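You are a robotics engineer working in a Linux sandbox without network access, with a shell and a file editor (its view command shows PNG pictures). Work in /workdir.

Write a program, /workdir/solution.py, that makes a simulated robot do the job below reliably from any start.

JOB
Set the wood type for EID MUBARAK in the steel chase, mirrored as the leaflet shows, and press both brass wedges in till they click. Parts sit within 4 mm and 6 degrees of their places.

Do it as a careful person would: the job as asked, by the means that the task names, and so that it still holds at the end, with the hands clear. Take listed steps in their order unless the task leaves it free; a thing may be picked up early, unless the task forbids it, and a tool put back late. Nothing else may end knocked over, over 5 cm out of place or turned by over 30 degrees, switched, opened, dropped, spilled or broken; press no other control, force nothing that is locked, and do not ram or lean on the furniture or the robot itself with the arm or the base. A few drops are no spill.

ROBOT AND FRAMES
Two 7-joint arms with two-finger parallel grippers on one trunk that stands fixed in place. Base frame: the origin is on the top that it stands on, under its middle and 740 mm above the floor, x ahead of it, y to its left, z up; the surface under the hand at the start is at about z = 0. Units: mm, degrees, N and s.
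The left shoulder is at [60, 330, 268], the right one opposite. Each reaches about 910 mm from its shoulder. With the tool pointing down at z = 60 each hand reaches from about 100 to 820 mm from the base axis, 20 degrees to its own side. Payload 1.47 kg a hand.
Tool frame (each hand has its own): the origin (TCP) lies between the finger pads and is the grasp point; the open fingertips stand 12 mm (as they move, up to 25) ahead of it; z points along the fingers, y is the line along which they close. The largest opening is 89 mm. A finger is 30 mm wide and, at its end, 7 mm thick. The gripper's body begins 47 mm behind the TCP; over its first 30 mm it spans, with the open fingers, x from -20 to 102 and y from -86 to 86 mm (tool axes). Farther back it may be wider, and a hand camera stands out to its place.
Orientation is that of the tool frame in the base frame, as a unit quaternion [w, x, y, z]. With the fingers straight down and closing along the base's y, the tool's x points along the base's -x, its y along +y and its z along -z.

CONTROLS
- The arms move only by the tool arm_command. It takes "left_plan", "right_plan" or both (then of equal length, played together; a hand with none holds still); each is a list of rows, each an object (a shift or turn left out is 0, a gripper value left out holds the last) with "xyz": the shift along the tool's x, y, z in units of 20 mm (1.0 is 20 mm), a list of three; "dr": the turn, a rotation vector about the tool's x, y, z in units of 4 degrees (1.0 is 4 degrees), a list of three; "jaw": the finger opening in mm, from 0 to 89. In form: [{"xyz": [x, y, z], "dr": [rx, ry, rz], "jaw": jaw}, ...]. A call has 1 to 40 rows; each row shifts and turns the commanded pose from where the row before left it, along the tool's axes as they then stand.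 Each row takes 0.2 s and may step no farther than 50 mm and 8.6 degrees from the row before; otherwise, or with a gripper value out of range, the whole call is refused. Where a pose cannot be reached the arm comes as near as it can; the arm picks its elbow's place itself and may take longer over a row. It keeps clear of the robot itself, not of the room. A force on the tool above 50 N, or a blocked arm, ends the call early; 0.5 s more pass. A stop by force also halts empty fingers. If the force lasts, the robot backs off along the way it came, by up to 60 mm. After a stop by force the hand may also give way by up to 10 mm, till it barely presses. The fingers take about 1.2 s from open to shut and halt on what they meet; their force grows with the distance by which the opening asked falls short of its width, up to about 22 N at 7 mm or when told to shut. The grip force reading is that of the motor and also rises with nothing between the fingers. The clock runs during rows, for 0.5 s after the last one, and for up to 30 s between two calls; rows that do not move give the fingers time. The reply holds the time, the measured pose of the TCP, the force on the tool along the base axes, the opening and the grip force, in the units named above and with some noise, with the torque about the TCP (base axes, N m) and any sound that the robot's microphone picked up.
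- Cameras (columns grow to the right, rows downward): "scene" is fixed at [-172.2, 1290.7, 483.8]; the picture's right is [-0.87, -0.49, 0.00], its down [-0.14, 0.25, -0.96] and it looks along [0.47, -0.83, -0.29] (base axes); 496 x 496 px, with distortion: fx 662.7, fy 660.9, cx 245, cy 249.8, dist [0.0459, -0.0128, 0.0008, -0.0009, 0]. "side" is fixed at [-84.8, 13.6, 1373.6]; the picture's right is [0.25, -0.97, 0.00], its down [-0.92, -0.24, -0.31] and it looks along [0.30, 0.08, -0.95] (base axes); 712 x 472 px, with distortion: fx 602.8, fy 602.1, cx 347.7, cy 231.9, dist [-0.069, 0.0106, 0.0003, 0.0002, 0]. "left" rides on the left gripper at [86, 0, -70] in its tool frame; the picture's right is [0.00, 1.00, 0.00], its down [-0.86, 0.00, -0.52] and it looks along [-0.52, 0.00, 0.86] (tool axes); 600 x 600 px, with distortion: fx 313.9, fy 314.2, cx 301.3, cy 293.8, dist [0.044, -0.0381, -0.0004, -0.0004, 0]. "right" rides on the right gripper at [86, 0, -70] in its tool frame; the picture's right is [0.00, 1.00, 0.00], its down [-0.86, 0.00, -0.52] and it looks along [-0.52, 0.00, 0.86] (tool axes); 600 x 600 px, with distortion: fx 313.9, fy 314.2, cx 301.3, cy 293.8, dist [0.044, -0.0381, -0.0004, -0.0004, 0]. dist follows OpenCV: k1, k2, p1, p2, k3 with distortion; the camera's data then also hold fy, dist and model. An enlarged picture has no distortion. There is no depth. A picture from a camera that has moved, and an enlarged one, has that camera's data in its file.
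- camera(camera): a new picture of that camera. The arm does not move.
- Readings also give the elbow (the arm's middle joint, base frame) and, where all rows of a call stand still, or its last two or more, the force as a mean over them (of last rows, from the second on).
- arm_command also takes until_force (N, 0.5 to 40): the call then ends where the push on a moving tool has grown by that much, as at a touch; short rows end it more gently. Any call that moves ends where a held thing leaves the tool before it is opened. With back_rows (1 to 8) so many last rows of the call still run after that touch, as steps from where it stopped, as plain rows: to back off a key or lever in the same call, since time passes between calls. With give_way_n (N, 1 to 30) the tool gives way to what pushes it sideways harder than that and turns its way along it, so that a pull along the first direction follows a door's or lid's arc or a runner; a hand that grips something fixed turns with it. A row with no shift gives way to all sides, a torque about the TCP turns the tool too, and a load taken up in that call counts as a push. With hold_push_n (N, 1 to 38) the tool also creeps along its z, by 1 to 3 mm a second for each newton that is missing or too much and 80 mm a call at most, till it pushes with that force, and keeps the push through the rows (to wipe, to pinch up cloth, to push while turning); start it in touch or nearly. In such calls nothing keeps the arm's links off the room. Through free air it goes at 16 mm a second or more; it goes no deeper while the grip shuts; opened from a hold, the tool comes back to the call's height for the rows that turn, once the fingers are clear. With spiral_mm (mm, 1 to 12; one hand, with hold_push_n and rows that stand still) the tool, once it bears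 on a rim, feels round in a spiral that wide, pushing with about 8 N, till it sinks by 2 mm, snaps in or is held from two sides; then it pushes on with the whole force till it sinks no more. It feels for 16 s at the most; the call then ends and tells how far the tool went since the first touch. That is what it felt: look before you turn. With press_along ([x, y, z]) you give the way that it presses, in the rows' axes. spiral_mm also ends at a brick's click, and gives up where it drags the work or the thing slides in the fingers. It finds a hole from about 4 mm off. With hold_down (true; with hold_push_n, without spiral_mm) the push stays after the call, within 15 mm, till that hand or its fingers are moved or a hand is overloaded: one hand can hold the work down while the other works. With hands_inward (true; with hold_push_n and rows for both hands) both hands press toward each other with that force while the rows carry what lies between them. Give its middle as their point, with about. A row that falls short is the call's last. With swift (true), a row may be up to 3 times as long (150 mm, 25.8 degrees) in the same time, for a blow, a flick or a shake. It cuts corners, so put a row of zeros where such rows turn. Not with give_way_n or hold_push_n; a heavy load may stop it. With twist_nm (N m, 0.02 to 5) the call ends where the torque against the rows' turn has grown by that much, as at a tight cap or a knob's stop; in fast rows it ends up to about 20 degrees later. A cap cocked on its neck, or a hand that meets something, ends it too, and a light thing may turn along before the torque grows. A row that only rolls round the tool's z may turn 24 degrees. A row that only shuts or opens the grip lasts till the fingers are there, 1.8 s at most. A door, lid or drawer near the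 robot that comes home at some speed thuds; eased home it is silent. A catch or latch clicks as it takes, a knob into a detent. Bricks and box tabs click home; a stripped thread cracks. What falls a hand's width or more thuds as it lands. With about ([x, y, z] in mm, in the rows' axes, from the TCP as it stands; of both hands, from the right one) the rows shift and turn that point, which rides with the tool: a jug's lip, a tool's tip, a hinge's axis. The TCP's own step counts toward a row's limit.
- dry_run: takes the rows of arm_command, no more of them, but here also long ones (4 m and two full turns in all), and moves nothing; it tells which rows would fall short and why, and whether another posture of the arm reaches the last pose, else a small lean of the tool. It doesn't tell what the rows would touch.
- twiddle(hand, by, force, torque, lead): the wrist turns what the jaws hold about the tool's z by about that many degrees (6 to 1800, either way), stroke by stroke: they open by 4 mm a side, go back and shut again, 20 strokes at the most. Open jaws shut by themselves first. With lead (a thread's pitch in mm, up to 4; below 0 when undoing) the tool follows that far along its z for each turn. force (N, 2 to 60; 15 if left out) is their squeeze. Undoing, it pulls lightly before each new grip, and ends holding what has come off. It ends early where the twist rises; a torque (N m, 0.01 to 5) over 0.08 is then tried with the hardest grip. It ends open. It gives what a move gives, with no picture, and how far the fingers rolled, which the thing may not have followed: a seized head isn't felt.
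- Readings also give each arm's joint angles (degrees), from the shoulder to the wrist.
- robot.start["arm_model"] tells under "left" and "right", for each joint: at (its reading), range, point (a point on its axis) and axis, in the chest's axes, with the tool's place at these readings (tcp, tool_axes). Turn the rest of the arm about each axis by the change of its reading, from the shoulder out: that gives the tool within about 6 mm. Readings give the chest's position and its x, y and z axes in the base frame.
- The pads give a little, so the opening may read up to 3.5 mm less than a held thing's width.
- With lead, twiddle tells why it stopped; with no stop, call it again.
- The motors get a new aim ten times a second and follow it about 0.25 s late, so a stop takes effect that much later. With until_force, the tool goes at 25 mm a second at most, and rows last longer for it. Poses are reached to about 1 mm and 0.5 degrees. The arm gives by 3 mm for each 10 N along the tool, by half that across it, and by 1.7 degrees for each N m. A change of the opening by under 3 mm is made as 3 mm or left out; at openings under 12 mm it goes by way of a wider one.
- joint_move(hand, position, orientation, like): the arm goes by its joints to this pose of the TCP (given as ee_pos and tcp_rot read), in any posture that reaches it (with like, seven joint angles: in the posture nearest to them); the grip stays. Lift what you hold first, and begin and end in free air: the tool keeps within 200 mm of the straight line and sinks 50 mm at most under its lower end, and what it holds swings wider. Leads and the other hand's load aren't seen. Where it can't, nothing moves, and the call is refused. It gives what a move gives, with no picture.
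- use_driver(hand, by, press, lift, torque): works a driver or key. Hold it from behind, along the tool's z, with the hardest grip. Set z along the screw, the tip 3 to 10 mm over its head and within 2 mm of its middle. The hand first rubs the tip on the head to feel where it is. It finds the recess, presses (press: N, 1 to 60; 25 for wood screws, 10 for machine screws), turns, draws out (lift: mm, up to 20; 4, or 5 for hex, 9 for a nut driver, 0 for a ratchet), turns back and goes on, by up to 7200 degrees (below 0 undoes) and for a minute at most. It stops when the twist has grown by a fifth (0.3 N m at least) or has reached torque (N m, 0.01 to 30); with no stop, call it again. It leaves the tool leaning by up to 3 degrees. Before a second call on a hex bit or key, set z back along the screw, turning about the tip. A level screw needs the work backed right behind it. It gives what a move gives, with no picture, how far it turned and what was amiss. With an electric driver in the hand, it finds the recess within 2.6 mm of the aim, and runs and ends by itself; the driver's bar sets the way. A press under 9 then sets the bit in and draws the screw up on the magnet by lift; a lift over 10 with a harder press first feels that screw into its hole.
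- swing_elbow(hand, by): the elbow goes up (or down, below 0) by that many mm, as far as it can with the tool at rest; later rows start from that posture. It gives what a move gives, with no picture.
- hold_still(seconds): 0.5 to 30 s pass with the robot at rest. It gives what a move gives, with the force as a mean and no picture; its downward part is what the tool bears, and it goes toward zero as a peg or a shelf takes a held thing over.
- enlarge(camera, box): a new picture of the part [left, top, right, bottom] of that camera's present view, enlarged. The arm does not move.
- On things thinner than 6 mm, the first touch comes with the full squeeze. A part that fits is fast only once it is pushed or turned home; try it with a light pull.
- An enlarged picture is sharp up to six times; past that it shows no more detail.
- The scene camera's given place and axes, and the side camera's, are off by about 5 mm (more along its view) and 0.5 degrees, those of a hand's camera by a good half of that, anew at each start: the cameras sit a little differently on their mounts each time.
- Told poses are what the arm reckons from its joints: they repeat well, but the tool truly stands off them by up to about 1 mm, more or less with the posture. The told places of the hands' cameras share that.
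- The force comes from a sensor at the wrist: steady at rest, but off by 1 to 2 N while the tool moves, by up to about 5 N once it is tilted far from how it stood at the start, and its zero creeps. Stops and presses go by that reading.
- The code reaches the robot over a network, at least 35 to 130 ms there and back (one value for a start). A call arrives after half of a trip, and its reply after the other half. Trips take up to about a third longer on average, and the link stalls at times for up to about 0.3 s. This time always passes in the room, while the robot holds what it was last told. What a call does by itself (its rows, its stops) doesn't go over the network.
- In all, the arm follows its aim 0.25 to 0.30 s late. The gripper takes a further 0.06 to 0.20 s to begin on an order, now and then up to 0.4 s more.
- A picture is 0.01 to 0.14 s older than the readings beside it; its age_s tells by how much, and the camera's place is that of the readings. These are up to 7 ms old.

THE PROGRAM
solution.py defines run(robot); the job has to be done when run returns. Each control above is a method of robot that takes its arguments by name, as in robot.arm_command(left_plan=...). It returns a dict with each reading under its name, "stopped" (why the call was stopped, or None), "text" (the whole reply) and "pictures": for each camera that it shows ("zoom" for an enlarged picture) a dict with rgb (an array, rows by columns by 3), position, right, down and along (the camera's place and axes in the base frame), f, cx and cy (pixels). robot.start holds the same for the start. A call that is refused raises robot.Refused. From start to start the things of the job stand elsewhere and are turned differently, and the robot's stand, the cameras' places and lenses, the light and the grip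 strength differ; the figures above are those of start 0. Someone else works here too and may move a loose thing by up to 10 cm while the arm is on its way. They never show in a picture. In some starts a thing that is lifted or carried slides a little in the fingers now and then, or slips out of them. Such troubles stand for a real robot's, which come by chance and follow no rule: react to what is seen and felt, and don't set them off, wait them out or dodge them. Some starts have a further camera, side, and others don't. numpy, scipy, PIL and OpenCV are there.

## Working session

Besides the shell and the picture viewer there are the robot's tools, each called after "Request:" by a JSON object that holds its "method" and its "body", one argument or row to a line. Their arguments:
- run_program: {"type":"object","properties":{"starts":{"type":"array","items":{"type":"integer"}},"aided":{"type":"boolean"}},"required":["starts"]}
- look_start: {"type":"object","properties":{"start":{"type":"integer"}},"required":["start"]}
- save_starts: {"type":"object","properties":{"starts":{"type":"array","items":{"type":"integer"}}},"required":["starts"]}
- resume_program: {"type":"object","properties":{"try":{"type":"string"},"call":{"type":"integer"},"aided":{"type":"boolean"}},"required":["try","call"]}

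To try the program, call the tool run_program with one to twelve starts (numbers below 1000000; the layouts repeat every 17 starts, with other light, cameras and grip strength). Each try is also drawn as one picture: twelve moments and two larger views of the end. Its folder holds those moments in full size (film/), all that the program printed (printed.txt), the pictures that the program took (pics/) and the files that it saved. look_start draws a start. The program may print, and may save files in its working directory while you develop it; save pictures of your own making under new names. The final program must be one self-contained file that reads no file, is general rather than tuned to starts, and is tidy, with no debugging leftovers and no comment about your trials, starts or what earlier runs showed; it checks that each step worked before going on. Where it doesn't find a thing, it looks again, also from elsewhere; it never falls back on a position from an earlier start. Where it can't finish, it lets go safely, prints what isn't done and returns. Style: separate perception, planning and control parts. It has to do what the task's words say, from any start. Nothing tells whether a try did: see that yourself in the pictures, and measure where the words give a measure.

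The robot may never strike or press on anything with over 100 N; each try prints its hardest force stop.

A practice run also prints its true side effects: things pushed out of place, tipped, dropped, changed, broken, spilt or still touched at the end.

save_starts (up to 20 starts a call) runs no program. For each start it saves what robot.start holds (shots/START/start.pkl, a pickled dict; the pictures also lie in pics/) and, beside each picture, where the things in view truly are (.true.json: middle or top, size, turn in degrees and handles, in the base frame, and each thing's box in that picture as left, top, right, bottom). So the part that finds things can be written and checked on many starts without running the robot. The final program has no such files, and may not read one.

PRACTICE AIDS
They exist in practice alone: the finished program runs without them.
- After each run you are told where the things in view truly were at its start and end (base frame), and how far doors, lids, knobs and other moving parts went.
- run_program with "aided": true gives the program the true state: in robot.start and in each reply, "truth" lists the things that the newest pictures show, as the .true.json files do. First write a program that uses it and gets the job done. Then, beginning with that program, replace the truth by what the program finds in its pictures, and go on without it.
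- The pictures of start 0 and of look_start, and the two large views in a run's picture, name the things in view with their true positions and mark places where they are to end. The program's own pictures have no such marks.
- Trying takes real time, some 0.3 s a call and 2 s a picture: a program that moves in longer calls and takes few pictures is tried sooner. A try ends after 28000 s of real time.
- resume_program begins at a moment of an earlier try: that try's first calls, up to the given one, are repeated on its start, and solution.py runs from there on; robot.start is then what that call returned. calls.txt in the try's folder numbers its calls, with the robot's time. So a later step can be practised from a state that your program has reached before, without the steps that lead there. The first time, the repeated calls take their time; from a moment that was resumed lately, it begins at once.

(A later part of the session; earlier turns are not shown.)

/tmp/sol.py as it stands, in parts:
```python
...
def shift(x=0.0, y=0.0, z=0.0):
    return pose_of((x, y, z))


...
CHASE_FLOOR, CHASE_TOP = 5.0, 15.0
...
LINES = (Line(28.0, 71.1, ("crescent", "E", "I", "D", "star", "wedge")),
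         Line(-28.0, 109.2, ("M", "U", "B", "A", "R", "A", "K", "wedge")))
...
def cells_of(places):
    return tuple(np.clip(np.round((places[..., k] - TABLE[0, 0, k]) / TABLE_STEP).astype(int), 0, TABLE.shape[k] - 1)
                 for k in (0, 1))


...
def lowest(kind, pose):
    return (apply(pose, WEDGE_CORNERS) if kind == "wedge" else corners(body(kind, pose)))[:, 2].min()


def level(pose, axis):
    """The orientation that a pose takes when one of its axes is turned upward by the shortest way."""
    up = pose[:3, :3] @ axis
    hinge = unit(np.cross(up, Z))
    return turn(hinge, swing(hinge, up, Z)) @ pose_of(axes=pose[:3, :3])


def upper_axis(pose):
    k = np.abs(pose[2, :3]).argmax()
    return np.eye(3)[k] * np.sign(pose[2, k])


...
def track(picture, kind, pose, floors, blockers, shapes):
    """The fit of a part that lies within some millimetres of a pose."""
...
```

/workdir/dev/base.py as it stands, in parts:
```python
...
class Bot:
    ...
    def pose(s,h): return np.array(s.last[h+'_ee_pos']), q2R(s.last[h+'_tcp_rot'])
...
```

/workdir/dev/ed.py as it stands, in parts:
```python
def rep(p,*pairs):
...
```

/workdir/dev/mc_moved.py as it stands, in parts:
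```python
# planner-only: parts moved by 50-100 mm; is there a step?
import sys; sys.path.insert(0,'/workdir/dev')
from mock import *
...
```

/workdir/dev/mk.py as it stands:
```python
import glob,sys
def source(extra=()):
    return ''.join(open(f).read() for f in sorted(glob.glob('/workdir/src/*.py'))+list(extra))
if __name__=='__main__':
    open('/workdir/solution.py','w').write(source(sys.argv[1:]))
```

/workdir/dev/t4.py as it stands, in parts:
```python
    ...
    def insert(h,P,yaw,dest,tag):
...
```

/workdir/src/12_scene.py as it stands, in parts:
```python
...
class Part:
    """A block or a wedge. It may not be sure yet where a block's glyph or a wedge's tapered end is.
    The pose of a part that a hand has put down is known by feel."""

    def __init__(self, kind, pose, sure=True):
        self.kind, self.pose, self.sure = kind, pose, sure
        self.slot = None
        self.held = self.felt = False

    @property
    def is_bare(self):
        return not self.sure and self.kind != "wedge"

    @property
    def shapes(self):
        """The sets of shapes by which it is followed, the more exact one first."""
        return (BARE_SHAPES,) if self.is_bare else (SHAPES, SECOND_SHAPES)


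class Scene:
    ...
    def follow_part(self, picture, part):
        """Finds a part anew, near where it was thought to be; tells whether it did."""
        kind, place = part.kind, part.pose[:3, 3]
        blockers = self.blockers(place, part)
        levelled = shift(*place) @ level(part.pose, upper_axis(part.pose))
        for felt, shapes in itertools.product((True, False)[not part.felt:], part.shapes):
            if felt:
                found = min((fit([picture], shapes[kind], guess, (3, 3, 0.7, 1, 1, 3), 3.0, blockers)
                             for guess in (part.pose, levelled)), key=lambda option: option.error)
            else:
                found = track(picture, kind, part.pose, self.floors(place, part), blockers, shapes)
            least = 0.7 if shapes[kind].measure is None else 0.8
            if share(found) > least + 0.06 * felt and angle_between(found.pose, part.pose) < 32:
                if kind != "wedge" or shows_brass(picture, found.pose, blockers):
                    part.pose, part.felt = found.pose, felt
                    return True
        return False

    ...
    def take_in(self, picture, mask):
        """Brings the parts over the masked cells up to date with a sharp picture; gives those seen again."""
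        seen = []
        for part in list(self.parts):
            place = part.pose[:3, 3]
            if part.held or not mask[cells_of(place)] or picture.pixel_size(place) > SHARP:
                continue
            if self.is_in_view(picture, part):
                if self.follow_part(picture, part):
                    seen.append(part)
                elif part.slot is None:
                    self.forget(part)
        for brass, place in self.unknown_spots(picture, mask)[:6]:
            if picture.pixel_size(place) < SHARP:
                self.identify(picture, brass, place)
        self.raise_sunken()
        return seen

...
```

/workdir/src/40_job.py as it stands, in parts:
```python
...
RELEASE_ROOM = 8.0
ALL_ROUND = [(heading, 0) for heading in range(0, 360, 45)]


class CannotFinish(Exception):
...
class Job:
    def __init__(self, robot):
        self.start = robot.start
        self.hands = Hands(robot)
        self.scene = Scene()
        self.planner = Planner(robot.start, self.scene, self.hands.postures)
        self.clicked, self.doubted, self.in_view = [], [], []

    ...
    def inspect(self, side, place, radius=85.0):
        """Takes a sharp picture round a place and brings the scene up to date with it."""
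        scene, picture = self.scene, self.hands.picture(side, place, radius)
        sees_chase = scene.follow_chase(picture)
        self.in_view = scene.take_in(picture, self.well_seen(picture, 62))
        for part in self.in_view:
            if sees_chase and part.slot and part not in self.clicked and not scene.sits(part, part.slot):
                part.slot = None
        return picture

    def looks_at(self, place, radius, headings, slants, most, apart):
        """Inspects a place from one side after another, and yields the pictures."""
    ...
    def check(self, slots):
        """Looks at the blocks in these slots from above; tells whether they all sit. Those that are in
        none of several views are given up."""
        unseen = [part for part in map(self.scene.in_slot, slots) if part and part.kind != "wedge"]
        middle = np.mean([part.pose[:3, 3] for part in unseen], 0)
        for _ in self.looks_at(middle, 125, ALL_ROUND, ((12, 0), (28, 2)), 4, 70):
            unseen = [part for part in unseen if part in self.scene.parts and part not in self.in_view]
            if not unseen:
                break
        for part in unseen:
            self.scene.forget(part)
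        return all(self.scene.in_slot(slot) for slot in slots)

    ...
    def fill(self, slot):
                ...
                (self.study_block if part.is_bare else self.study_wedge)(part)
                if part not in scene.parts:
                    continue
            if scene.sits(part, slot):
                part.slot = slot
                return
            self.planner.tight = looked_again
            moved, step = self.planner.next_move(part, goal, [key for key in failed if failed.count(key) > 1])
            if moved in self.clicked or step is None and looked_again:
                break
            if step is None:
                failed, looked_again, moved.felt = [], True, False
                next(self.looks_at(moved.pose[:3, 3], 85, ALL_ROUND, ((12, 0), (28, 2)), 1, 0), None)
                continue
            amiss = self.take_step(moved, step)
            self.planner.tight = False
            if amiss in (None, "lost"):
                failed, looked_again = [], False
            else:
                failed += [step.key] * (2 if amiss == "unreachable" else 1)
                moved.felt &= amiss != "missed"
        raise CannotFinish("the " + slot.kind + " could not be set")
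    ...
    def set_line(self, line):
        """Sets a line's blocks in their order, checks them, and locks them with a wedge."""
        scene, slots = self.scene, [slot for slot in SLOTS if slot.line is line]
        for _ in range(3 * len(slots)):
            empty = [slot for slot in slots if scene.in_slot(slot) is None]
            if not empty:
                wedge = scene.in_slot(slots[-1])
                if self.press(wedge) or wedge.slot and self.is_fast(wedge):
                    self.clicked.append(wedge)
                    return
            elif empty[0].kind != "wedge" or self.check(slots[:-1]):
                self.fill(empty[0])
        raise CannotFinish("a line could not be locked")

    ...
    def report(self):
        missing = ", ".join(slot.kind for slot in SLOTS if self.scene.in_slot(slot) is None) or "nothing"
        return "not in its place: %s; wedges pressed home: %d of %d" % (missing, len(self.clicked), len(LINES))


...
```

```bash
cd /workdir; cat src/21_space.py
```

```text
# ---- Free space, and ways through it ----

JOINT_SPEED = 46.0
WALL_BEHIND_LEAFLET = 190.0


def between(start, end, step=25.0, long_way=False):
    """Poses from the start (left out) to the end, on a straight line."""
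    twist = turn_vector(end @ inverse(start))
    half = np.radians(np.linalg.norm(twist)) / 2
    yaw = 2 * np.degrees(np.arctan2(np.sin(half) * unit(twist)[2], np.cos(half)))
    lean = turn_vector(turn(Z, -yaw) @ end @ inverse(start))
    yaw -= 360 * np.sign(yaw) * long_way
    count = int(np.ceil(max(distance(start, end) / step, np.hypot(yaw, np.linalg.norm(lean)) / 8, 1e-3)))
    parts = np.arange(1, count + 1) / count
    poses = np.repeat(start[None], count, 0)
    poses[:, :3, :3] = spin(Z, parts * yaw) @ spin(lean, parts) @ start[:3, :3]
    poses[:, :3, 3] += np.outer(parts, end[:3, 3] - start[:3, 3])
    return poses


def ball_gaps(balls, others):
    apart = np.sqrt(np.maximum(np.sum(balls[..., :, None, :3] ** 2, -1) + np.sum(others[..., None, :, :3] ** 2, -1)
                               - 2 * balls[..., :3] @ others[..., :3].swapaxes(-1, -2), 0))
    return (apart - balls[..., :, None, 3] - others[..., None, :, 3]).min((-1, -2))


def backdrop(leaflet, tight=False):
    """Boxes for the leaflet on its stand and for the wall behind it, each with the gap to keep."""
    sheet_gap, wall_gap = (5.0, 0.0) if tight else (9.0, 25.0)
    width, height = LEAFLET_SIZE
    sheet = leaflet @ turn(X, -LEAFLET_LEAN) @ shift(0, 60, height / 2)
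    wall = leaflet @ shift(0, WALL_BEHIND_LEAFLET + 1000, 0)
    return [(Box(sheet, np.array([width / 2, 60, height / 2])), sheet_gap),
            (Box(wall, np.array([4000, 1000, 4000])), wall_gap)]


class Space:
    """The room that one arm has. Its measures tell the slack in mm; below zero something is too near."""

    def __init__(self, arm, tall, low, balls, opening=FULL_OPENING, load=None):
        self.arm, self.tall, self.low, self.balls = arm, tall, low, balls
        self.hand = np.vstack([BODY_BALLS, finger_balls(opening)])
        self.load = None if load is None else np.pad(corners(load), ((0, 0), (0, 1)))

    def hand_slack(self, poses, loaded=False):
        hand = np.vstack([self.hand, self.load]) if loaded and self.load is not None else self.hand
        balls = placed_balls(poses, hand)
        centres, radii = balls[..., :3], balls[..., 3]
        bulky = np.minimum(radii, 4)
        slack = centres[..., 2] - radii - bulky - 2
        for box, gap in self.tall:
            slack = np.minimum(slack, box_distance(box, centres) - radii - gap)
        near = centres[..., 2] - radii < 60
        if near.any():
            points, margins, least = centres[near], radii[near] + bulky[near] + 1, slack[near]
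            around = Box(shift(*(points.max(0) + points.min(0)) / 2), np.ptp(points, axis=0) / 2 + 60)
            for box in self.low:
                if box_distance(around, box.pose[:3, 3]) < np.linalg.norm(box.half):
                    least = np.minimum(least, box_distance(box, points) - margins)
            slack[near] = least
        return np.minimum(slack.min(-1), ball_gaps(balls, np.vstack([self.balls, self.arm.column])) - 6)

    def arm_slack(self, postures):
        balls = self.arm.balls(postures)
        centres, radii = balls[..., :3], balls[..., 3]
        slack = centres[..., 2] - radii - 45
        for box, gap in self.tall:
            slack = np.minimum(slack, box_distance(box, centres) - radii - gap - 12)
        outer = np.concatenate([placed_balls(self.arm.forward(postures)[0], BODY_BALLS), balls[..., -4:, :]], -2)
        return np.min([slack.min(-1), ball_gaps(balls, self.balls) - 10, ball_gaps(outer, balls[..., :4, :]) + 5,
                       ball_gaps(balls[..., -6:, :], self.arm.column)], 0)

    def slack(self, postures):
        return np.minimum(self.arm_slack(postures), self.hand_slack(self.arm.forward(postures)[0], True))

    def stances(self, pose, onward=(), most=14):
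        """Postures at a pose from which the arm can also go on through the onward poses, with those that
        it ends in and the costs."""
        postures = self.arm.postures(pose)
        costs = self.arm.discomfort(postures) if len(postures) else np.zeros(0)
        if len(postures):
            costs[self.arm_slack(postures) < 0] = np.inf
        chosen = []
        while len(chosen) < most and costs.min(initial=np.inf) < 25:
            chosen.append(postures[costs.argmin()])
            costs[np.abs(postures - chosen[-1]).max(1) < 18] = np.inf
        if not chosen:
            return np.zeros((0, 7)), np.zeros((0, 7)), np.zeros(0)
        way, through = self.arm.follow(np.array(chosen), [pose, *onward])
        through &= self.arm_slack(way).min(1) > 0
        first, last = way[through, 0], way[through, -1]
        return first, last, (self.arm.discomfort(way[:, 0]) + self.arm.discomfort(way[:, -1]))[through] / 2

    def can_follow(self, posture, poses):
        way, through = self.arm.follow(posture[None], poses)
        return through[0] and self.arm_slack(way).min() > min(-5, self.arm_slack(posture) - 5)

    def level_route(self, posture, start, goal, onward):
        """Tool poses that lead to the goal without a change of posture, and leave the arm able to go on."""
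        least = min(4, self.hand_slack(np.array([start, goal]), True).min() - 1)
        outward = unit(((start + goal)[:3, 3] / 2 - self.arm.shoulder) * (1, 1, 0))
        routes = []
        for long_way in (False, True)[:1 + (angle_between(start, goal) > 70)]:
            for bulge in (0 * Z, 30 * Z, 60 * X, 70 * outward, -60 * X + 30 * Z, 130 * X, 150 * outward, 110 * Z):
                poses = between(start, goal, 34, long_way)
                poses[:, :3, 3] += np.outer(np.sin(np.pi * np.arange(1, len(poses) + 1) / len(poses)), bulge)
                if len(poses) * 14 < np.linalg.norm(bulge) or self.hand_slack(poses, True).min() < least:
                    continue
                way, through = self.arm.follow(posture[None], [*poses, *onward])
                if through[0] and self.arm_slack(way).min() > min(0, self.arm_slack(posture) - 2):
                    routes.append((0.2 * len(poses) + self.arm.discomfort(way[0, -1]), poses))
                    break
        return min(routes, key=lambda route: route[0], default=(np.inf, None))

    def tool_way(self, start, end):
        """Tool poses that take the arm from one posture to about another as a joint move would, or None."""
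        parts = np.linspace(0, 1, int(np.abs(end - start).max() / 5) + 2)[1:]
        poses = self.arm.forward(start + np.outer(parts, end - start))[0]
        way, through = self.arm.follow(start[None], poses)
        is_like = through[0] and np.abs(way[0, -1] - end).max() < 35
        return poses if is_like and self.can_follow(start, poses) else None

    def joint_way_is_free(self, start, end, least):
        parts = np.linspace(0, 1, int(np.abs(end - start).max() / 4) + 3)
        postures = start + np.outer(parts, end - start)
        places = self.arm.forward(postures)[0][:, :3, 3]
        gone = places - places[0]
        way = unit(gone[-1])
        astray = gone - np.outer(np.clip(gone @ way, 0, gone[-1] @ way), way)
        if np.linalg.norm(astray, axis=1).max() > 170 or places[:, 2].min() < min(places[[0, -1], 2]) - 35:
            return False
        from_ends = np.minimum(parts, 1 - parts) * np.abs(end - start).max()
        return bool(np.all(self.slack(postures) > least + np.minimum(0.5 * from_ends, 14)))

    def waypoints(self, start, goal, count, seed):
        """Postures that may lie on a way between two: above the ends, tucked in, and so many by chance."""
        nodes = []
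        for posture in (start, goal):
            pose = self.arm.forward(posture)[0]
            outward = unit((pose[:3, 3] - self.arm.shoulder) * (1, 1, 0))
            for offset in (90 * Z, 180 * Z, 120 * Z + 80 * X, 120 * Z - 80 * X, 60 * Z + 110 * outward):
                way, through = self.arm.follow(posture[None], between(pose, shift(*offset) @ pose, 40))
                nodes += list(way[through, -1])
        for part in (0, 0.25, 0.5, 0.75, 1):
            middle = start + part * (goal - start)
            tucked = np.array([middle[0], -25, 0, 120, 0, 85, middle[6]])
            nodes += [middle + share * (tucked - middle) for share in (0, 0.35, 1) if share or 0 < part < 1]
        chance = np.random.default_rng(seed)
        scattered = start + chance.uniform(0, 1, (count, 1)) * (goal - start) + chance.normal(0, 25, (count, 7))
        return np.vstack([nodes, scattered])

    def shortest_route(self, nodes, least, avoid):
        """The postures to pass from the first node to the second, itself the last; None if there is no way."""
        times = np.abs(nodes[:, None] - nodes).max(-1) / JOINT_SPEED + 1
        queue, reached = [(0.0, 0.0, [0])], set()
        while queue:
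            _, spent, route = heapq.heappop(queue)
            last, ends = route[-1], nodes[route[-2:]]
            if last in reached or any(np.abs(ends - refused).max() < 8 for refused in avoid):
                continue
            if len(route) > 1 and not self.joint_way_is_free(*ends, least):
                continue
            if last == 1:
                return nodes[route[1:]]
            reached.add(last)
            for k in set(range(len(nodes))) - reached:
                so_far = spent + times[last, k]
                heapq.heappush(queue, (so_far + times[k, 1] * (k != 1), so_far, route + [k]))
        return None

    def joint_route(self, start, goal, avoid=()):
        """Postures to pass by joint moves on the way to the goal, itself the last; None if none are found.
        The pairs of postures to avoid are moves that the robot has refused. Cramped postures are passed
        only where there is no other way, since the robot may choose others for them."""
        ends = np.array([start, goal])
        slack = self.slack(ends)
        if slack[1] < -8:
            return None
        least, at_ease = min(slack.min() - 1, 0), max(self.arm.discomfort(ends).max() + 1, 4)
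        for count, worst in ((24, at_ease), (200, at_ease), (200, np.inf)):
            nodes = self.waypoints(start, goal, count, len(avoid))
            nodes = nodes[(self.arm.spare(nodes) > 8) & (self.arm.discomfort(nodes) < worst)]
            route = self.shortest_route(np.vstack([ends, nodes[self.slack(nodes) > least + 8]]), least, avoid)
            if route is not None:
                return route
        return None
```

```bash
cd /workdir; grep -nE "follow_part pic wedge\(35" runs/029_start65/log.txt | cut -c1-130; sed -n '/^def settle/,/^def tumbled_guesses/p' src/11_finding.py | head -120
```

```text
513: 209  304.5     < follow_part pic wedge(356.0 244.2 15.4 yaw -89.6 tilt 0.0) => True [0.1s] 
890: 367  528.4     < follow_part pic wedge(354.4 234.3 25.2 yaw -89.8 tilt 0.0) => True [0.1s] 
def settle(picture, kind, found, floors, blockers, shapes=SHAPES):
    """Of the ways in which a freely fitted part can rest, the one that the picture bears out best.
    Its error is raised where that way is an unusual one; the floors map heights to such a rise."""
    up = upper_axis(found.pose)
    face = apply(found.pose, up * HALF[kind])
    lying = shift(*face) @ level(found.pose, up) @ shift(*-up * HALF[kind])
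    ray, options = face - picture.eye, []
    for floor, doubt in floors.items():
        guess = shift(*ray * (floor - lowest(kind, lying)) / ray[2]) @ lying
        resting = fit([picture], shapes[kind], guess, LEVEL, 2.0, blockers)
        options.append(resting._replace(error=resting.error + doubt))
        if angle_between(lying, found.pose) > 5:
            guess = at_height(kind, found.pose, picture.eye, floor)
            leaning = fit([picture], shapes[kind], guess, LEANING, 1.5, blockers)
            options.append(leaning._replace(error=1.2 * leaning.error + 0.02 + 0.02 * (floor > 0) + doubt
                                            + 0.02 * max(abs(lowest(kind, leaning.pose) - floor) - 1, 0)))
    return min(options, key=lambda option: option.error)


def star_upright(picture, pose, blockers):
    """Of the five poses that look alike in a star's glyph, the one that fits its block."""
    centre = shift(0, -1.6, 0)
    poses = [pose @ centre @ turn(Z, 72 * k) @ inverse(centre) for k in range(5)]
    rims = [find_edges(picture, face_rim("star"), candidate, 1.5, blockers) for candidate in poses]
    return poses[np.argmax([np.sum(rim.weights * np.exp(-(rim.offsets / 0.6) ** 2)) for rim in rims])]


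def stands_alone(picture, pose):
    """Whether a bar is of ink, with plain wood beside it and nothing like it beyond its ends: so the
    glyph I differs from the stem of another glyph and from a shadow."""
    colours = picture.colours(apply(pose, grid((-5.3, 0, 5.3), np.arange(-13, 14, 2), [10])[:, :, 0]))
    beyond = picture.colours(apply(pose, grid((-20, 20), (-1, 0, 1), [11.5])[:, :, 0][..., [1, 0, 2]])).mean(1)
    ink, sides = np.median(colours[1], 0), colours[[0, 2]]
    wood = np.percentile(woodiness(sides) - woodiness(ink), 15, axis=1) > 0.25
    warmer = np.median(warmth(sides), 1) - warmth(ink) > 0.08
    ends = np.linalg.norm(np.log((beyond + 10) / (ink + 10)), axis=1) > 0.2
    return (wood & warmer).any() and ends.all()


def shows_wood(picture, kind, pose, blockers):
    """Whether the edges of a block's wood are where its glyph puts them."""
    return share(fit([picture], BARE_SHAPES[kind], pose, (2, 2, 2, 8, 8, 2), 2.0, blockers)) > 0.62


def identify_type(picture, place, blockers):
    """The kind and the free fit of a glyph near a place; both are None where there is none."""
    around = level_grid(place[None] + [[-16], [16]], 26.0, PATCH_STEP)
    places, matches = match_type(picture, around, np.linalg.norm(around - place, axis=-1) < 13)
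    if not len(places):
        return None, None
    best, options = matches.max(0), []
    for _ in range(7):
        k, j = np.unravel_index(best.argmax(), best.shape)
        best[k, (j + np.arange(-2, 3)) % len(TYPE_YAWS)] = -1
        kind = list(GLYPHS)[k]
        if kind in ("star", "I"):
            best[k] = -1
        guess = flat(*places[matches[:, k, j].argmax()] - 11.5 * Z, TYPE_YAWS[j])
        options.append((kind, fit([picture], SHAPES[kind], guess, FREE, 4.0, blockers)))
    kind, found = max(options, key=lambda option: merit(option[1]))
    if share(found) < 0.85 or found.seen < 0.55 * len(SHAPES[kind].signs) or not -8 < lowest(kind, found.pose) < 32:
        return None, None
    if kind == "I" and not stands_alone(picture, found.pose):
        return None, None
    return kind, found._replace(pose=star_upright(picture, found.pose, blockers)) if kind == "star" else found


def tumbled_guesses(picture, kind, places):
```

```bash
cd /workdir; sed -n '/^def track/,/^def [a-z]*_in_hand/p' src/11_finding.py | head -60; sed -n 884,896p runs/029_start65/log.txt | cut -c1-150; python3 dev/look.py 029_start65:367:356,244,20:40 029_start65:367
```

```text
def track(picture, kind, pose, floors, blockers, shapes):
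    """The fit of a part that lies within some millimetres of a pose."""
    guesses = [pose, shift(*pose[:3, 3]) @ level(pose, upper_axis(pose))]
    guesses += [slide(picture, shapes[kind], guess, 8.0, blockers) for guess in guesses]
    fits = [fit([picture], shapes[kind], guess, (10, 10, 4, 8, 8, 10), reach, blockers)
            for guess, reach in zip(guesses, (5.0, 5.0, 2.0, 2.0))]
    free = max(fits, key=merit)
    resting = settle(picture, kind, free, floors, blockers, shapes)
    alike = distance(resting.pose, free.pose) < 6 and angle_between(resting.pose, free.pose) < 6
    return free._replace(pose=resting.pose) if alike and share(free) > share(resting) else resting


def fit_in_hand(picture, shapes, kind, guess, tool):
 363  524.9     < put R(301.3 203.1 16.4 yaw -90.2 tilt 0.4) Step(15.1 left (1, 15, 1) final=True g=[-3.8  0.  28.4] open 47 goal (300.8 203.3 17.0 ya
 364  525.9       . arm left n=1 jaw=42.0 [301.2, 207.0, 46.1] o=42.0 F [1.2, 0.4, 0.4] q [22, -10, 12, 161, -17, 38, -42]  
 365  527.2       . arm left n=3  [301.1, 206.5, 110.6] o=42.0 F [1.6, 0.7, 0.1] q [25, -22, 11, 158, -10, 52, -48]  
 366  528.4       . hold_still {'seconds': 0.6}
 367  528.4       . enlarge {'camera': 'left', 'box': [97, 20, 507, 430]}
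 367  528.4     < follow_chase pic => True [0.0s] (329.3 181.6 0.1 yaw -90.2 tilt 0.2)
 367  528.4     < follow_part pic wedge(354.4 234.3 25.2 yaw -89.8 tilt 0.0) => True [0.1s] 
 367  528.4     < follow_part pic star(357.6 220.1 16.5 yaw -89.9 tilt 0.2) => True [0.0s] 
 367  528.4     < follow_part pic D(357.1 189.8 17.5 yaw -90.2 tilt 0.1) => True [0.0s] 
 367  528.4     < follow_part pic R(301.4 203.0 16.9 yaw -89.8 tilt 0.2) => True [0.0s] 
 367  528.4     < follow_part pic B(301.0 147.6 17.7 yaw -90.3 tilt 0.1) => True [0.0s] 
 367  528.4     < follow_part pic I(356.7 170.4 17.4 yaw -90.1 tilt 0.1) => True [0.0s] 
 367  528.4     < follow_part pic A(301.1 175.0 17.1 yaw -90.3 tilt 0.1) => True [0.0s] 
```

View /tmp/a.png

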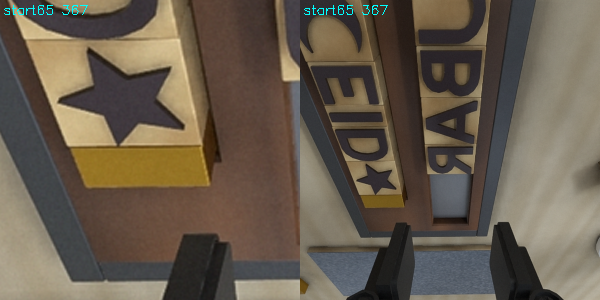

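```bash
cd /workdir; cat > /tmp/e.py <<'E'
import sys; sys.path.insert(0,'/workdir/dev')
from ed import rep
rep('12_scene.py',
'''    The pose of a part that a hand has put down is known by feel."""''',
'''    The pose of a part that a hand has put down is known by feel. A wedge that is home is locked."""''',
'''        self.held = self.felt = False
''','''        self.held = self.felt = self.locked = False
''',
'''        levelled = shift(*place) @ level(part.pose, upper_axis(part.pose))
''','''        levelled = shift(*place) @ level(part.pose, upper_axis(part.pose))
        floors = {floor: doubt + 0.05 * (part.felt and abs(floor - lowest(kind, part.pose)) > 5)
                  for floor, doubt in ({CHASE_FLOOR: 0.0} if part.slot else self.floors(place, part)).items()}
''',
'''track(picture, kind, part.pose, self.floors(place, part), blockers, shapes)''','''track(picture, kind, part.pose, floors, blockers, shapes)''',
'''            if part.held or not mask[cells_of(place)]''','''            if part.held or part.locked or not mask[cells_of(place)]''')
rep('40_job.py',
'''        self.clicked, self.doubted, self.in_view = [], [], []''','''        self.doubted, self.in_view = [], []''',
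'''part.slot and part not in self.clicked and not''','''part.slot and not''',
'''            if moved in self.clicked or step''','''            if moved.locked or step''',
'''                next(self.looks_at(moved.pose[:3, 3], 85, ALL_ROUND, ((12, 0), (28, 2)), 1, 0), None)
''','''                for pose in (goal, moved.pose):
                    next(self.looks_at(pose[:3, 3], 85, ALL_ROUND, FROM_ABOVE, 1, 0), None)
''',
'''self.looks_at(middle, 125, ALL_ROUND, ((12, 0), (28, 2)), 4, 70)''','''self.looks_at(middle, 125, ALL_ROUND, FROM_ABOVE, 4, 70)''',
'''ALL_ROUND = [(heading, 0) for heading in range(0, 360, 45)]
''','''ALL_ROUND = [(heading, 0) for heading in range(0, 360, 45)]
FROM_ABOVE = ((12, 0), (28, 2))
''',
'''                    self.clicked.append(wedge)
''','''                    wedge.pose, wedge.slot, wedge.locked = scene.chase @ slots[-1].pose, slots[-1], True
''',
'''        return "not in its place: %s; wedges pressed home: %d of %d" % (missing, len(self.clicked), len(LINES))''',
'''        locked = sum(part.locked for part in self.scene.parts)
        return "not in its place: %s; wedges pressed home: %d of %d" % (missing, locked, len(LINES))''')
E
python3 /tmp/e.py; grep -n clicked src/*.py dev/*.py | cut -c1-200; source dev/f.sh; f runs/029_start58/log.txt 332 352 170; echo; f runs/029_start62/log.txt 134 146 170
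```

```text
src/40_job.py:470:        """Presses a wedge home with the shut fingertips; tells whether it clicked."""
 332 478.6 . arm right n=3 [178.8, 233.9, 30.3] o=46.8 F [0.5, 0.1, 0.1] q [40, 40, 34, 108, 16, 34, 84] 
 333 480.1 . arm right n=1 jaw=24.0 [179.0, 234.0, 30.5] o=33.6 F [0.5, 0.1, 0.3] q [40, 40, 34, 108, 16, 34, 84] 
 334 481.1 . arm right n=2 [178.8, 233.1, 79.1] o=33.6 F [0.6, 0.4, -1.1] q [38, 34, 35, 108, 17, 40, 85] 
 334 481.1 < pick wedge(163.1 242.7 56.3 104.6 90.0) S(1, 60, 0) (192.0 112.0 10.5 150.4 0.0)   
 335 482.1 . arm right n=1 [178.6, 233.9, 105.0] o=33.6 F [0.5, 0.2, -0.8] q [38, 31, 36, 108, 18, 43, 86] 
 335 482.1 < carry right wedge(163.1 242.7 81.3 104.6 90.0) (171.6 123.6 72.7 -29.6 120.0) (171.6 123.6 28.7 -29.6 120.0) => False  
 335 482.1 < put wedge(163.1 242.7 81.3 104.6 90.0) S(1, 60, 0) (192.0 112.0 10.5 150.4 0.0) => False  
 335 482.1 > put_aside wedge(163.1 242.7 81.3 104.6 90.0) S(1, 60, 0) (192.0 112.0 10.5 150.4 0.0)
 337 483.7 . arm right n=11 [184.3, 79.4, 91.0] o=23.9 F [0.4, -0.1, 0.0] q [18, 9, 44, 138, 38, 42, 62]  in row 6 (right hand): the held thing left the tool; 
 337 483.7 < carry right wedge(168.6 88.6 67.6 -69.0 90.2) (191.7 -105.1 75.0 -30.0 150.0) (191.7 -105.1 31.0 -30.0 150.0) => False  
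 337 483.7 < put_aside wedge(168.6 88.6 67.6 -69.0 90.2) S(1, 60, 0) (192.0 112.0 10.5 150.4 0.0)   
 337 483.7 < forget wedge(168.6 88.6 67.6 -69.0 90.2)   
 338 484.8 . arm right n=1 jaw=31.9 [184.5, 79.7, 91.0] o=31.9 F [0.5, 0.2, 0.2] q [18, 9, 44, 137, 38, 42, 62] 
 339 486.0 . arm right n=3 [184.1, 79.5, 155.5] o=31.9 F [0.5, -0.1, 0.0] q [17, -2, 43, 134, 40, 54, 64] 
 341 487.2 < take_step wedge(168.6 88.6 67.6 -69.0 90.2) S(1, 60, 0) (192.0 112.0 10.5 150.4 0.0) => lost  
 341 487.2 < misfit wedge(218.2 139.8 7.3 -83.5 90.0) slot:wedge => [[-49.0, -98.3, -7.5] 110.24]  
 341 487.2 > take_step wedge(218.2 139.8 7.3 -83.5 90.0) S(1, 30, 1) (192.0 96.0 10.5 22.3 0.0)
 341 487.2 < travel right [86.2, 44.8, 20.5, 95.1, -59.4, 93.2, 150.0] (137.9 165.4 64.1 -17.7 120.0) => False  
 341 487.2 < pick wedge(218.2 139.8 7.3 -83.5 90.0) S(1, 30, 1) (192.0 96.0 10.5 22.3 0.0) => unreachable  
 341 487.2 < take_step wedge(218.2 139.8 7.3 -83.5 90.0) S(1, 30, 1) (192.0 96.0 10.5 22.3 0.0) => unreachable  
 341 487.2 < misfit wedge(218.2 139.8 7.3 -83.5 90.0) slot:wedge => [[-49.0, -98.3, -7.5] 110.24]  
 341 487.2 > take_step wedge(218.2 139.8 7.3 -83.5 90.0) S(1, 30, 1) (192.0 96.0 10.5 -57.7 0.0)
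 342 499.1 . joi right n=0 [455.9, -336.9, 231.6] o=31.9 F [0.2, 0.1, 0.3] q [-30, -13, 20, 130, 20, 67, 64] 
 343 501.7 . joi right n=0 [121.4, -675.1, 325.7] o=31.9 F [0.4, 0.1, 0.0] q [-78, -25, -2, 125, -1, 80, 65] 
 343 501.7 < travel right [-80.0, -25.0, 0.0, 125.0, 0.0, 80.0, 64.0] => True  
 343 501.7 < travel left [34.7, -71.3, 110.3, 160.2, -149.1, -33.6, -90.6] (137.9 165.4 64.1 -17.7 120.0) => False  
 343 501.7 < pick wedge(218.2 139.8 7.3 -83.5 90.0) S(1, 30, 1) (192.0 96.0 10.5 -57.7 0.0) => unreachable  
 343 501.7 < take_step wedge(218.2 139.8 7.3 -83.5 90.0) S(1, 30, 1) (192.0 96.0 10.5 -57.7 0.0) => unreachable  
 343 501.7 < misfit wedge(218.2 139.8 7.3 -83.5 90.0) slot:wedge => [[-49.0, -98.3, -7.5] 110.24]  
 343 501.7 > take_step wedge(218.2 139.8 7.3 -83.5 90.0) S(2, 270, 1) (192.0 96.0 7.5 -87.5 90.0)
 344 520.8 . joi right n=0 [496.3, -378.5, 221.7] o=31.9 F [0.5, -0.2, 0.3] q [-20, -4, 16, 123, -6, 63, 36] 
 345 523.0 . joi right n=0 [217.0, 139.4, 107.1] o=31.9 F [0.8, 0.1, 0.4] q [42, 16, 31, 121, -11, 46, 7] 
 345 523.0 < travel right [42.1, 16.1, 30.5, 120.5, -11.3, 46.0, 7.1] (218.2 139.8 107.3 72.3 180.0) => True  
 349 526.7 . arm right n=1 jaw=34.0 [217.7, 139.7, 106.8] o=34.9 F [0.2, 0.3, -0.2] q [42, 16, 30, 121, -11, 46, 7] 
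 350 530.2 . arm right n=3 [218.5, 138.9, 35.0] o=34.9 F [0.7, -0.4, 0.2] q [45, 25, 26, 122, -18, 36, 12] 
 351 531.6 . arm right n=1 jaw=11.0 [218.5, 138.9, 35.0] o=20.4 F [0.5, -0.1, 0.2] q [45, 25, 26, 122, -18, 36, 12] 
 352 532.7 . arm right n=2 [218.9, 138.7, 83.7] o=20.4 F [0.3, -0.3, -0.8] q [43, 19, 30, 122, -14, 43, 9] 
 352 532.7 < pick wedge(218.9 139.1 56.3 -169.2 90.0) S(2, 270, 1) (192.0 96.0 7.5 -87.5 90.0)   

 134 202.6 < find_tumbled pic star [289.6, 190.3, 64.3] 108   
 134 202.6 < look_round star [289.6, 190.3, 64.3] 6 => True  
 134 202.6 < find_parts star   
 134 202.6 < misfit star(240.6 226.5 24.3 80.1 90.0) slot:star => [[-193.3, -131.5, 8.8] 90.78]  
 134 202.6 > take_step star(240.6 226.5 24.3 80.1 90.0) S(1, 30, 1) (381.7 40.0 15.7 -87.1 0.1)
 135 208.0 . joi left n=0 [487.1, 409.8, 281.2] o=31.9 F [0.6, 0.2, -0.3] q [25, -38, -33, 153, -77, 30, -94] 
 136 210.4 . joi left n=0 [193.6, 173.1, 111.7] o=31.9 F [0.3, 0.1, 0.1] q [-24, -7, 28, 158, -139, -48, -63] 
 136 210.4 REFUSED joint_move it found no way there; nothing moved
 137 211.8 . joi left n=0 [208.3, 221.5, 94.6] o=31.9 F [0.3, 0.0, 0.2] q [-42, 6, 28, 156, -145, -47, -42] 
 137 211.8 REFUSED joint_move it found no way there; nothing moved
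 138 213.1 . joi left n=0 [210.4, 251.5, 84.5] o=31.9 F [0.2, 0.2, 0.1] q [-56, 15, 27, 155, -149, -47, -26] 
 138 213.1 REFUSED joint_move it found no way there; nothing moved
 139 213.1 . dry left hand would fall short: row 7, 8, 9, 10 (row 7: the arm would meet the robot's body; short by 4.0 mm and 5.0 degrees; no clear posture reaches the la
 139 213.1 < travel left [-105.6, 43.0, 36.4, 150.5, -164.4, -43.9, 24.4] (214.1 314.8 70.5 -73.3 120.0) => False  
 139 213.1 < pick star(240.6 226.5 24.3 80.1 90.0) S(1, 30, 1) (381.7 40.0 15.7 -87.1 0.1) => unreachable  
 139 213.1 < take_step star(240.6 226.5 24.3 80.1 90.0) S(1, 30, 1) (381.7 40.0 15.7 -87.1 0.1) => unreachable  
 139 213.1 < misfit star(240.6 226.5 24.3 80.1 90.0) slot:star => [[-193.3, -131.5, 8.8] 90.78]  
 139 213.1 > take_step star(240.6 226.5 24.3 80.1 90.0) S(1, 30, 1) (208.0 -96.0 11.5 -73.3 0.0)
 139 213.1 REFUSED joint_move it found no way there; nothing moved
 140 213.1 . dry left hand would fall short: row 12, 13, 14 (row 12: the arm would meet the robot's body; short by 4.0 mm and 5.0 degrees; no clear posture reaches the la
 140 213.1 < travel left [-97.9, 38.9, 28.3, 152.5, -156.3, -45.0, 14.8] (216.1 308.2 73.4 -73.3 120.0) => False  
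 140 213.1 < pick star(240.6 226.5 24.3 80.1 90.0) S(1, 30, 1) (208.0 -96.0 11.5 -73.3 0.0) => unreachable  
 140 213.1 < take_step star(240.6 226.5 24.3 80.1 90.0) S(1, 30, 1) (208.0 -96.0 11.5 -73.3 0.0) => unreachable  
 140 213.1 < misfit star(240.6 226.5 24.3 80.1 90.0) slot:star => [[-193.3, -131.5, 8.8] 90.78]  
 140 213.1 > take_step star(240.6 226.5 24.3 80.1 90.0) S(1, 45, 1) (208.0 -96.0 11.5 -153.3 0.0)
 141 219.4 . joi left n=0 [218.3, 300.2, 89.0] o=31.9 F [0.4, 0.0, 0.0] q [-100, 15, 38, 163, -147, -44, 15] 
 141 219.4 < travel left [-103.2, 15.8, 42.6, 162.1, -148.1, -43.1, 17.4] (218.6 300.0 89.6 -73.3 135.0) => True  
 145 222.5 . arm left n=1 jaw=47.0 [218.3, 300.0, 88.9] o=46.8 F [0.4, 0.1, 0.1] q [-99, 15, 38, 163, -147, -44, 15] 
 146 226.0 . arm left n=3 [233.8, 251.6, 39.1] o=46.8 F [0.1, 0.5, 0.6] q [-94, 32, 37, 165, -141, -23, 10] 
```

```bash
cd /workdir; python3 dev/mk.py dev/wrap.py; python3 -c "import solution"; awk 'length>120' src/*.py | head
```

```text
(no output)
```

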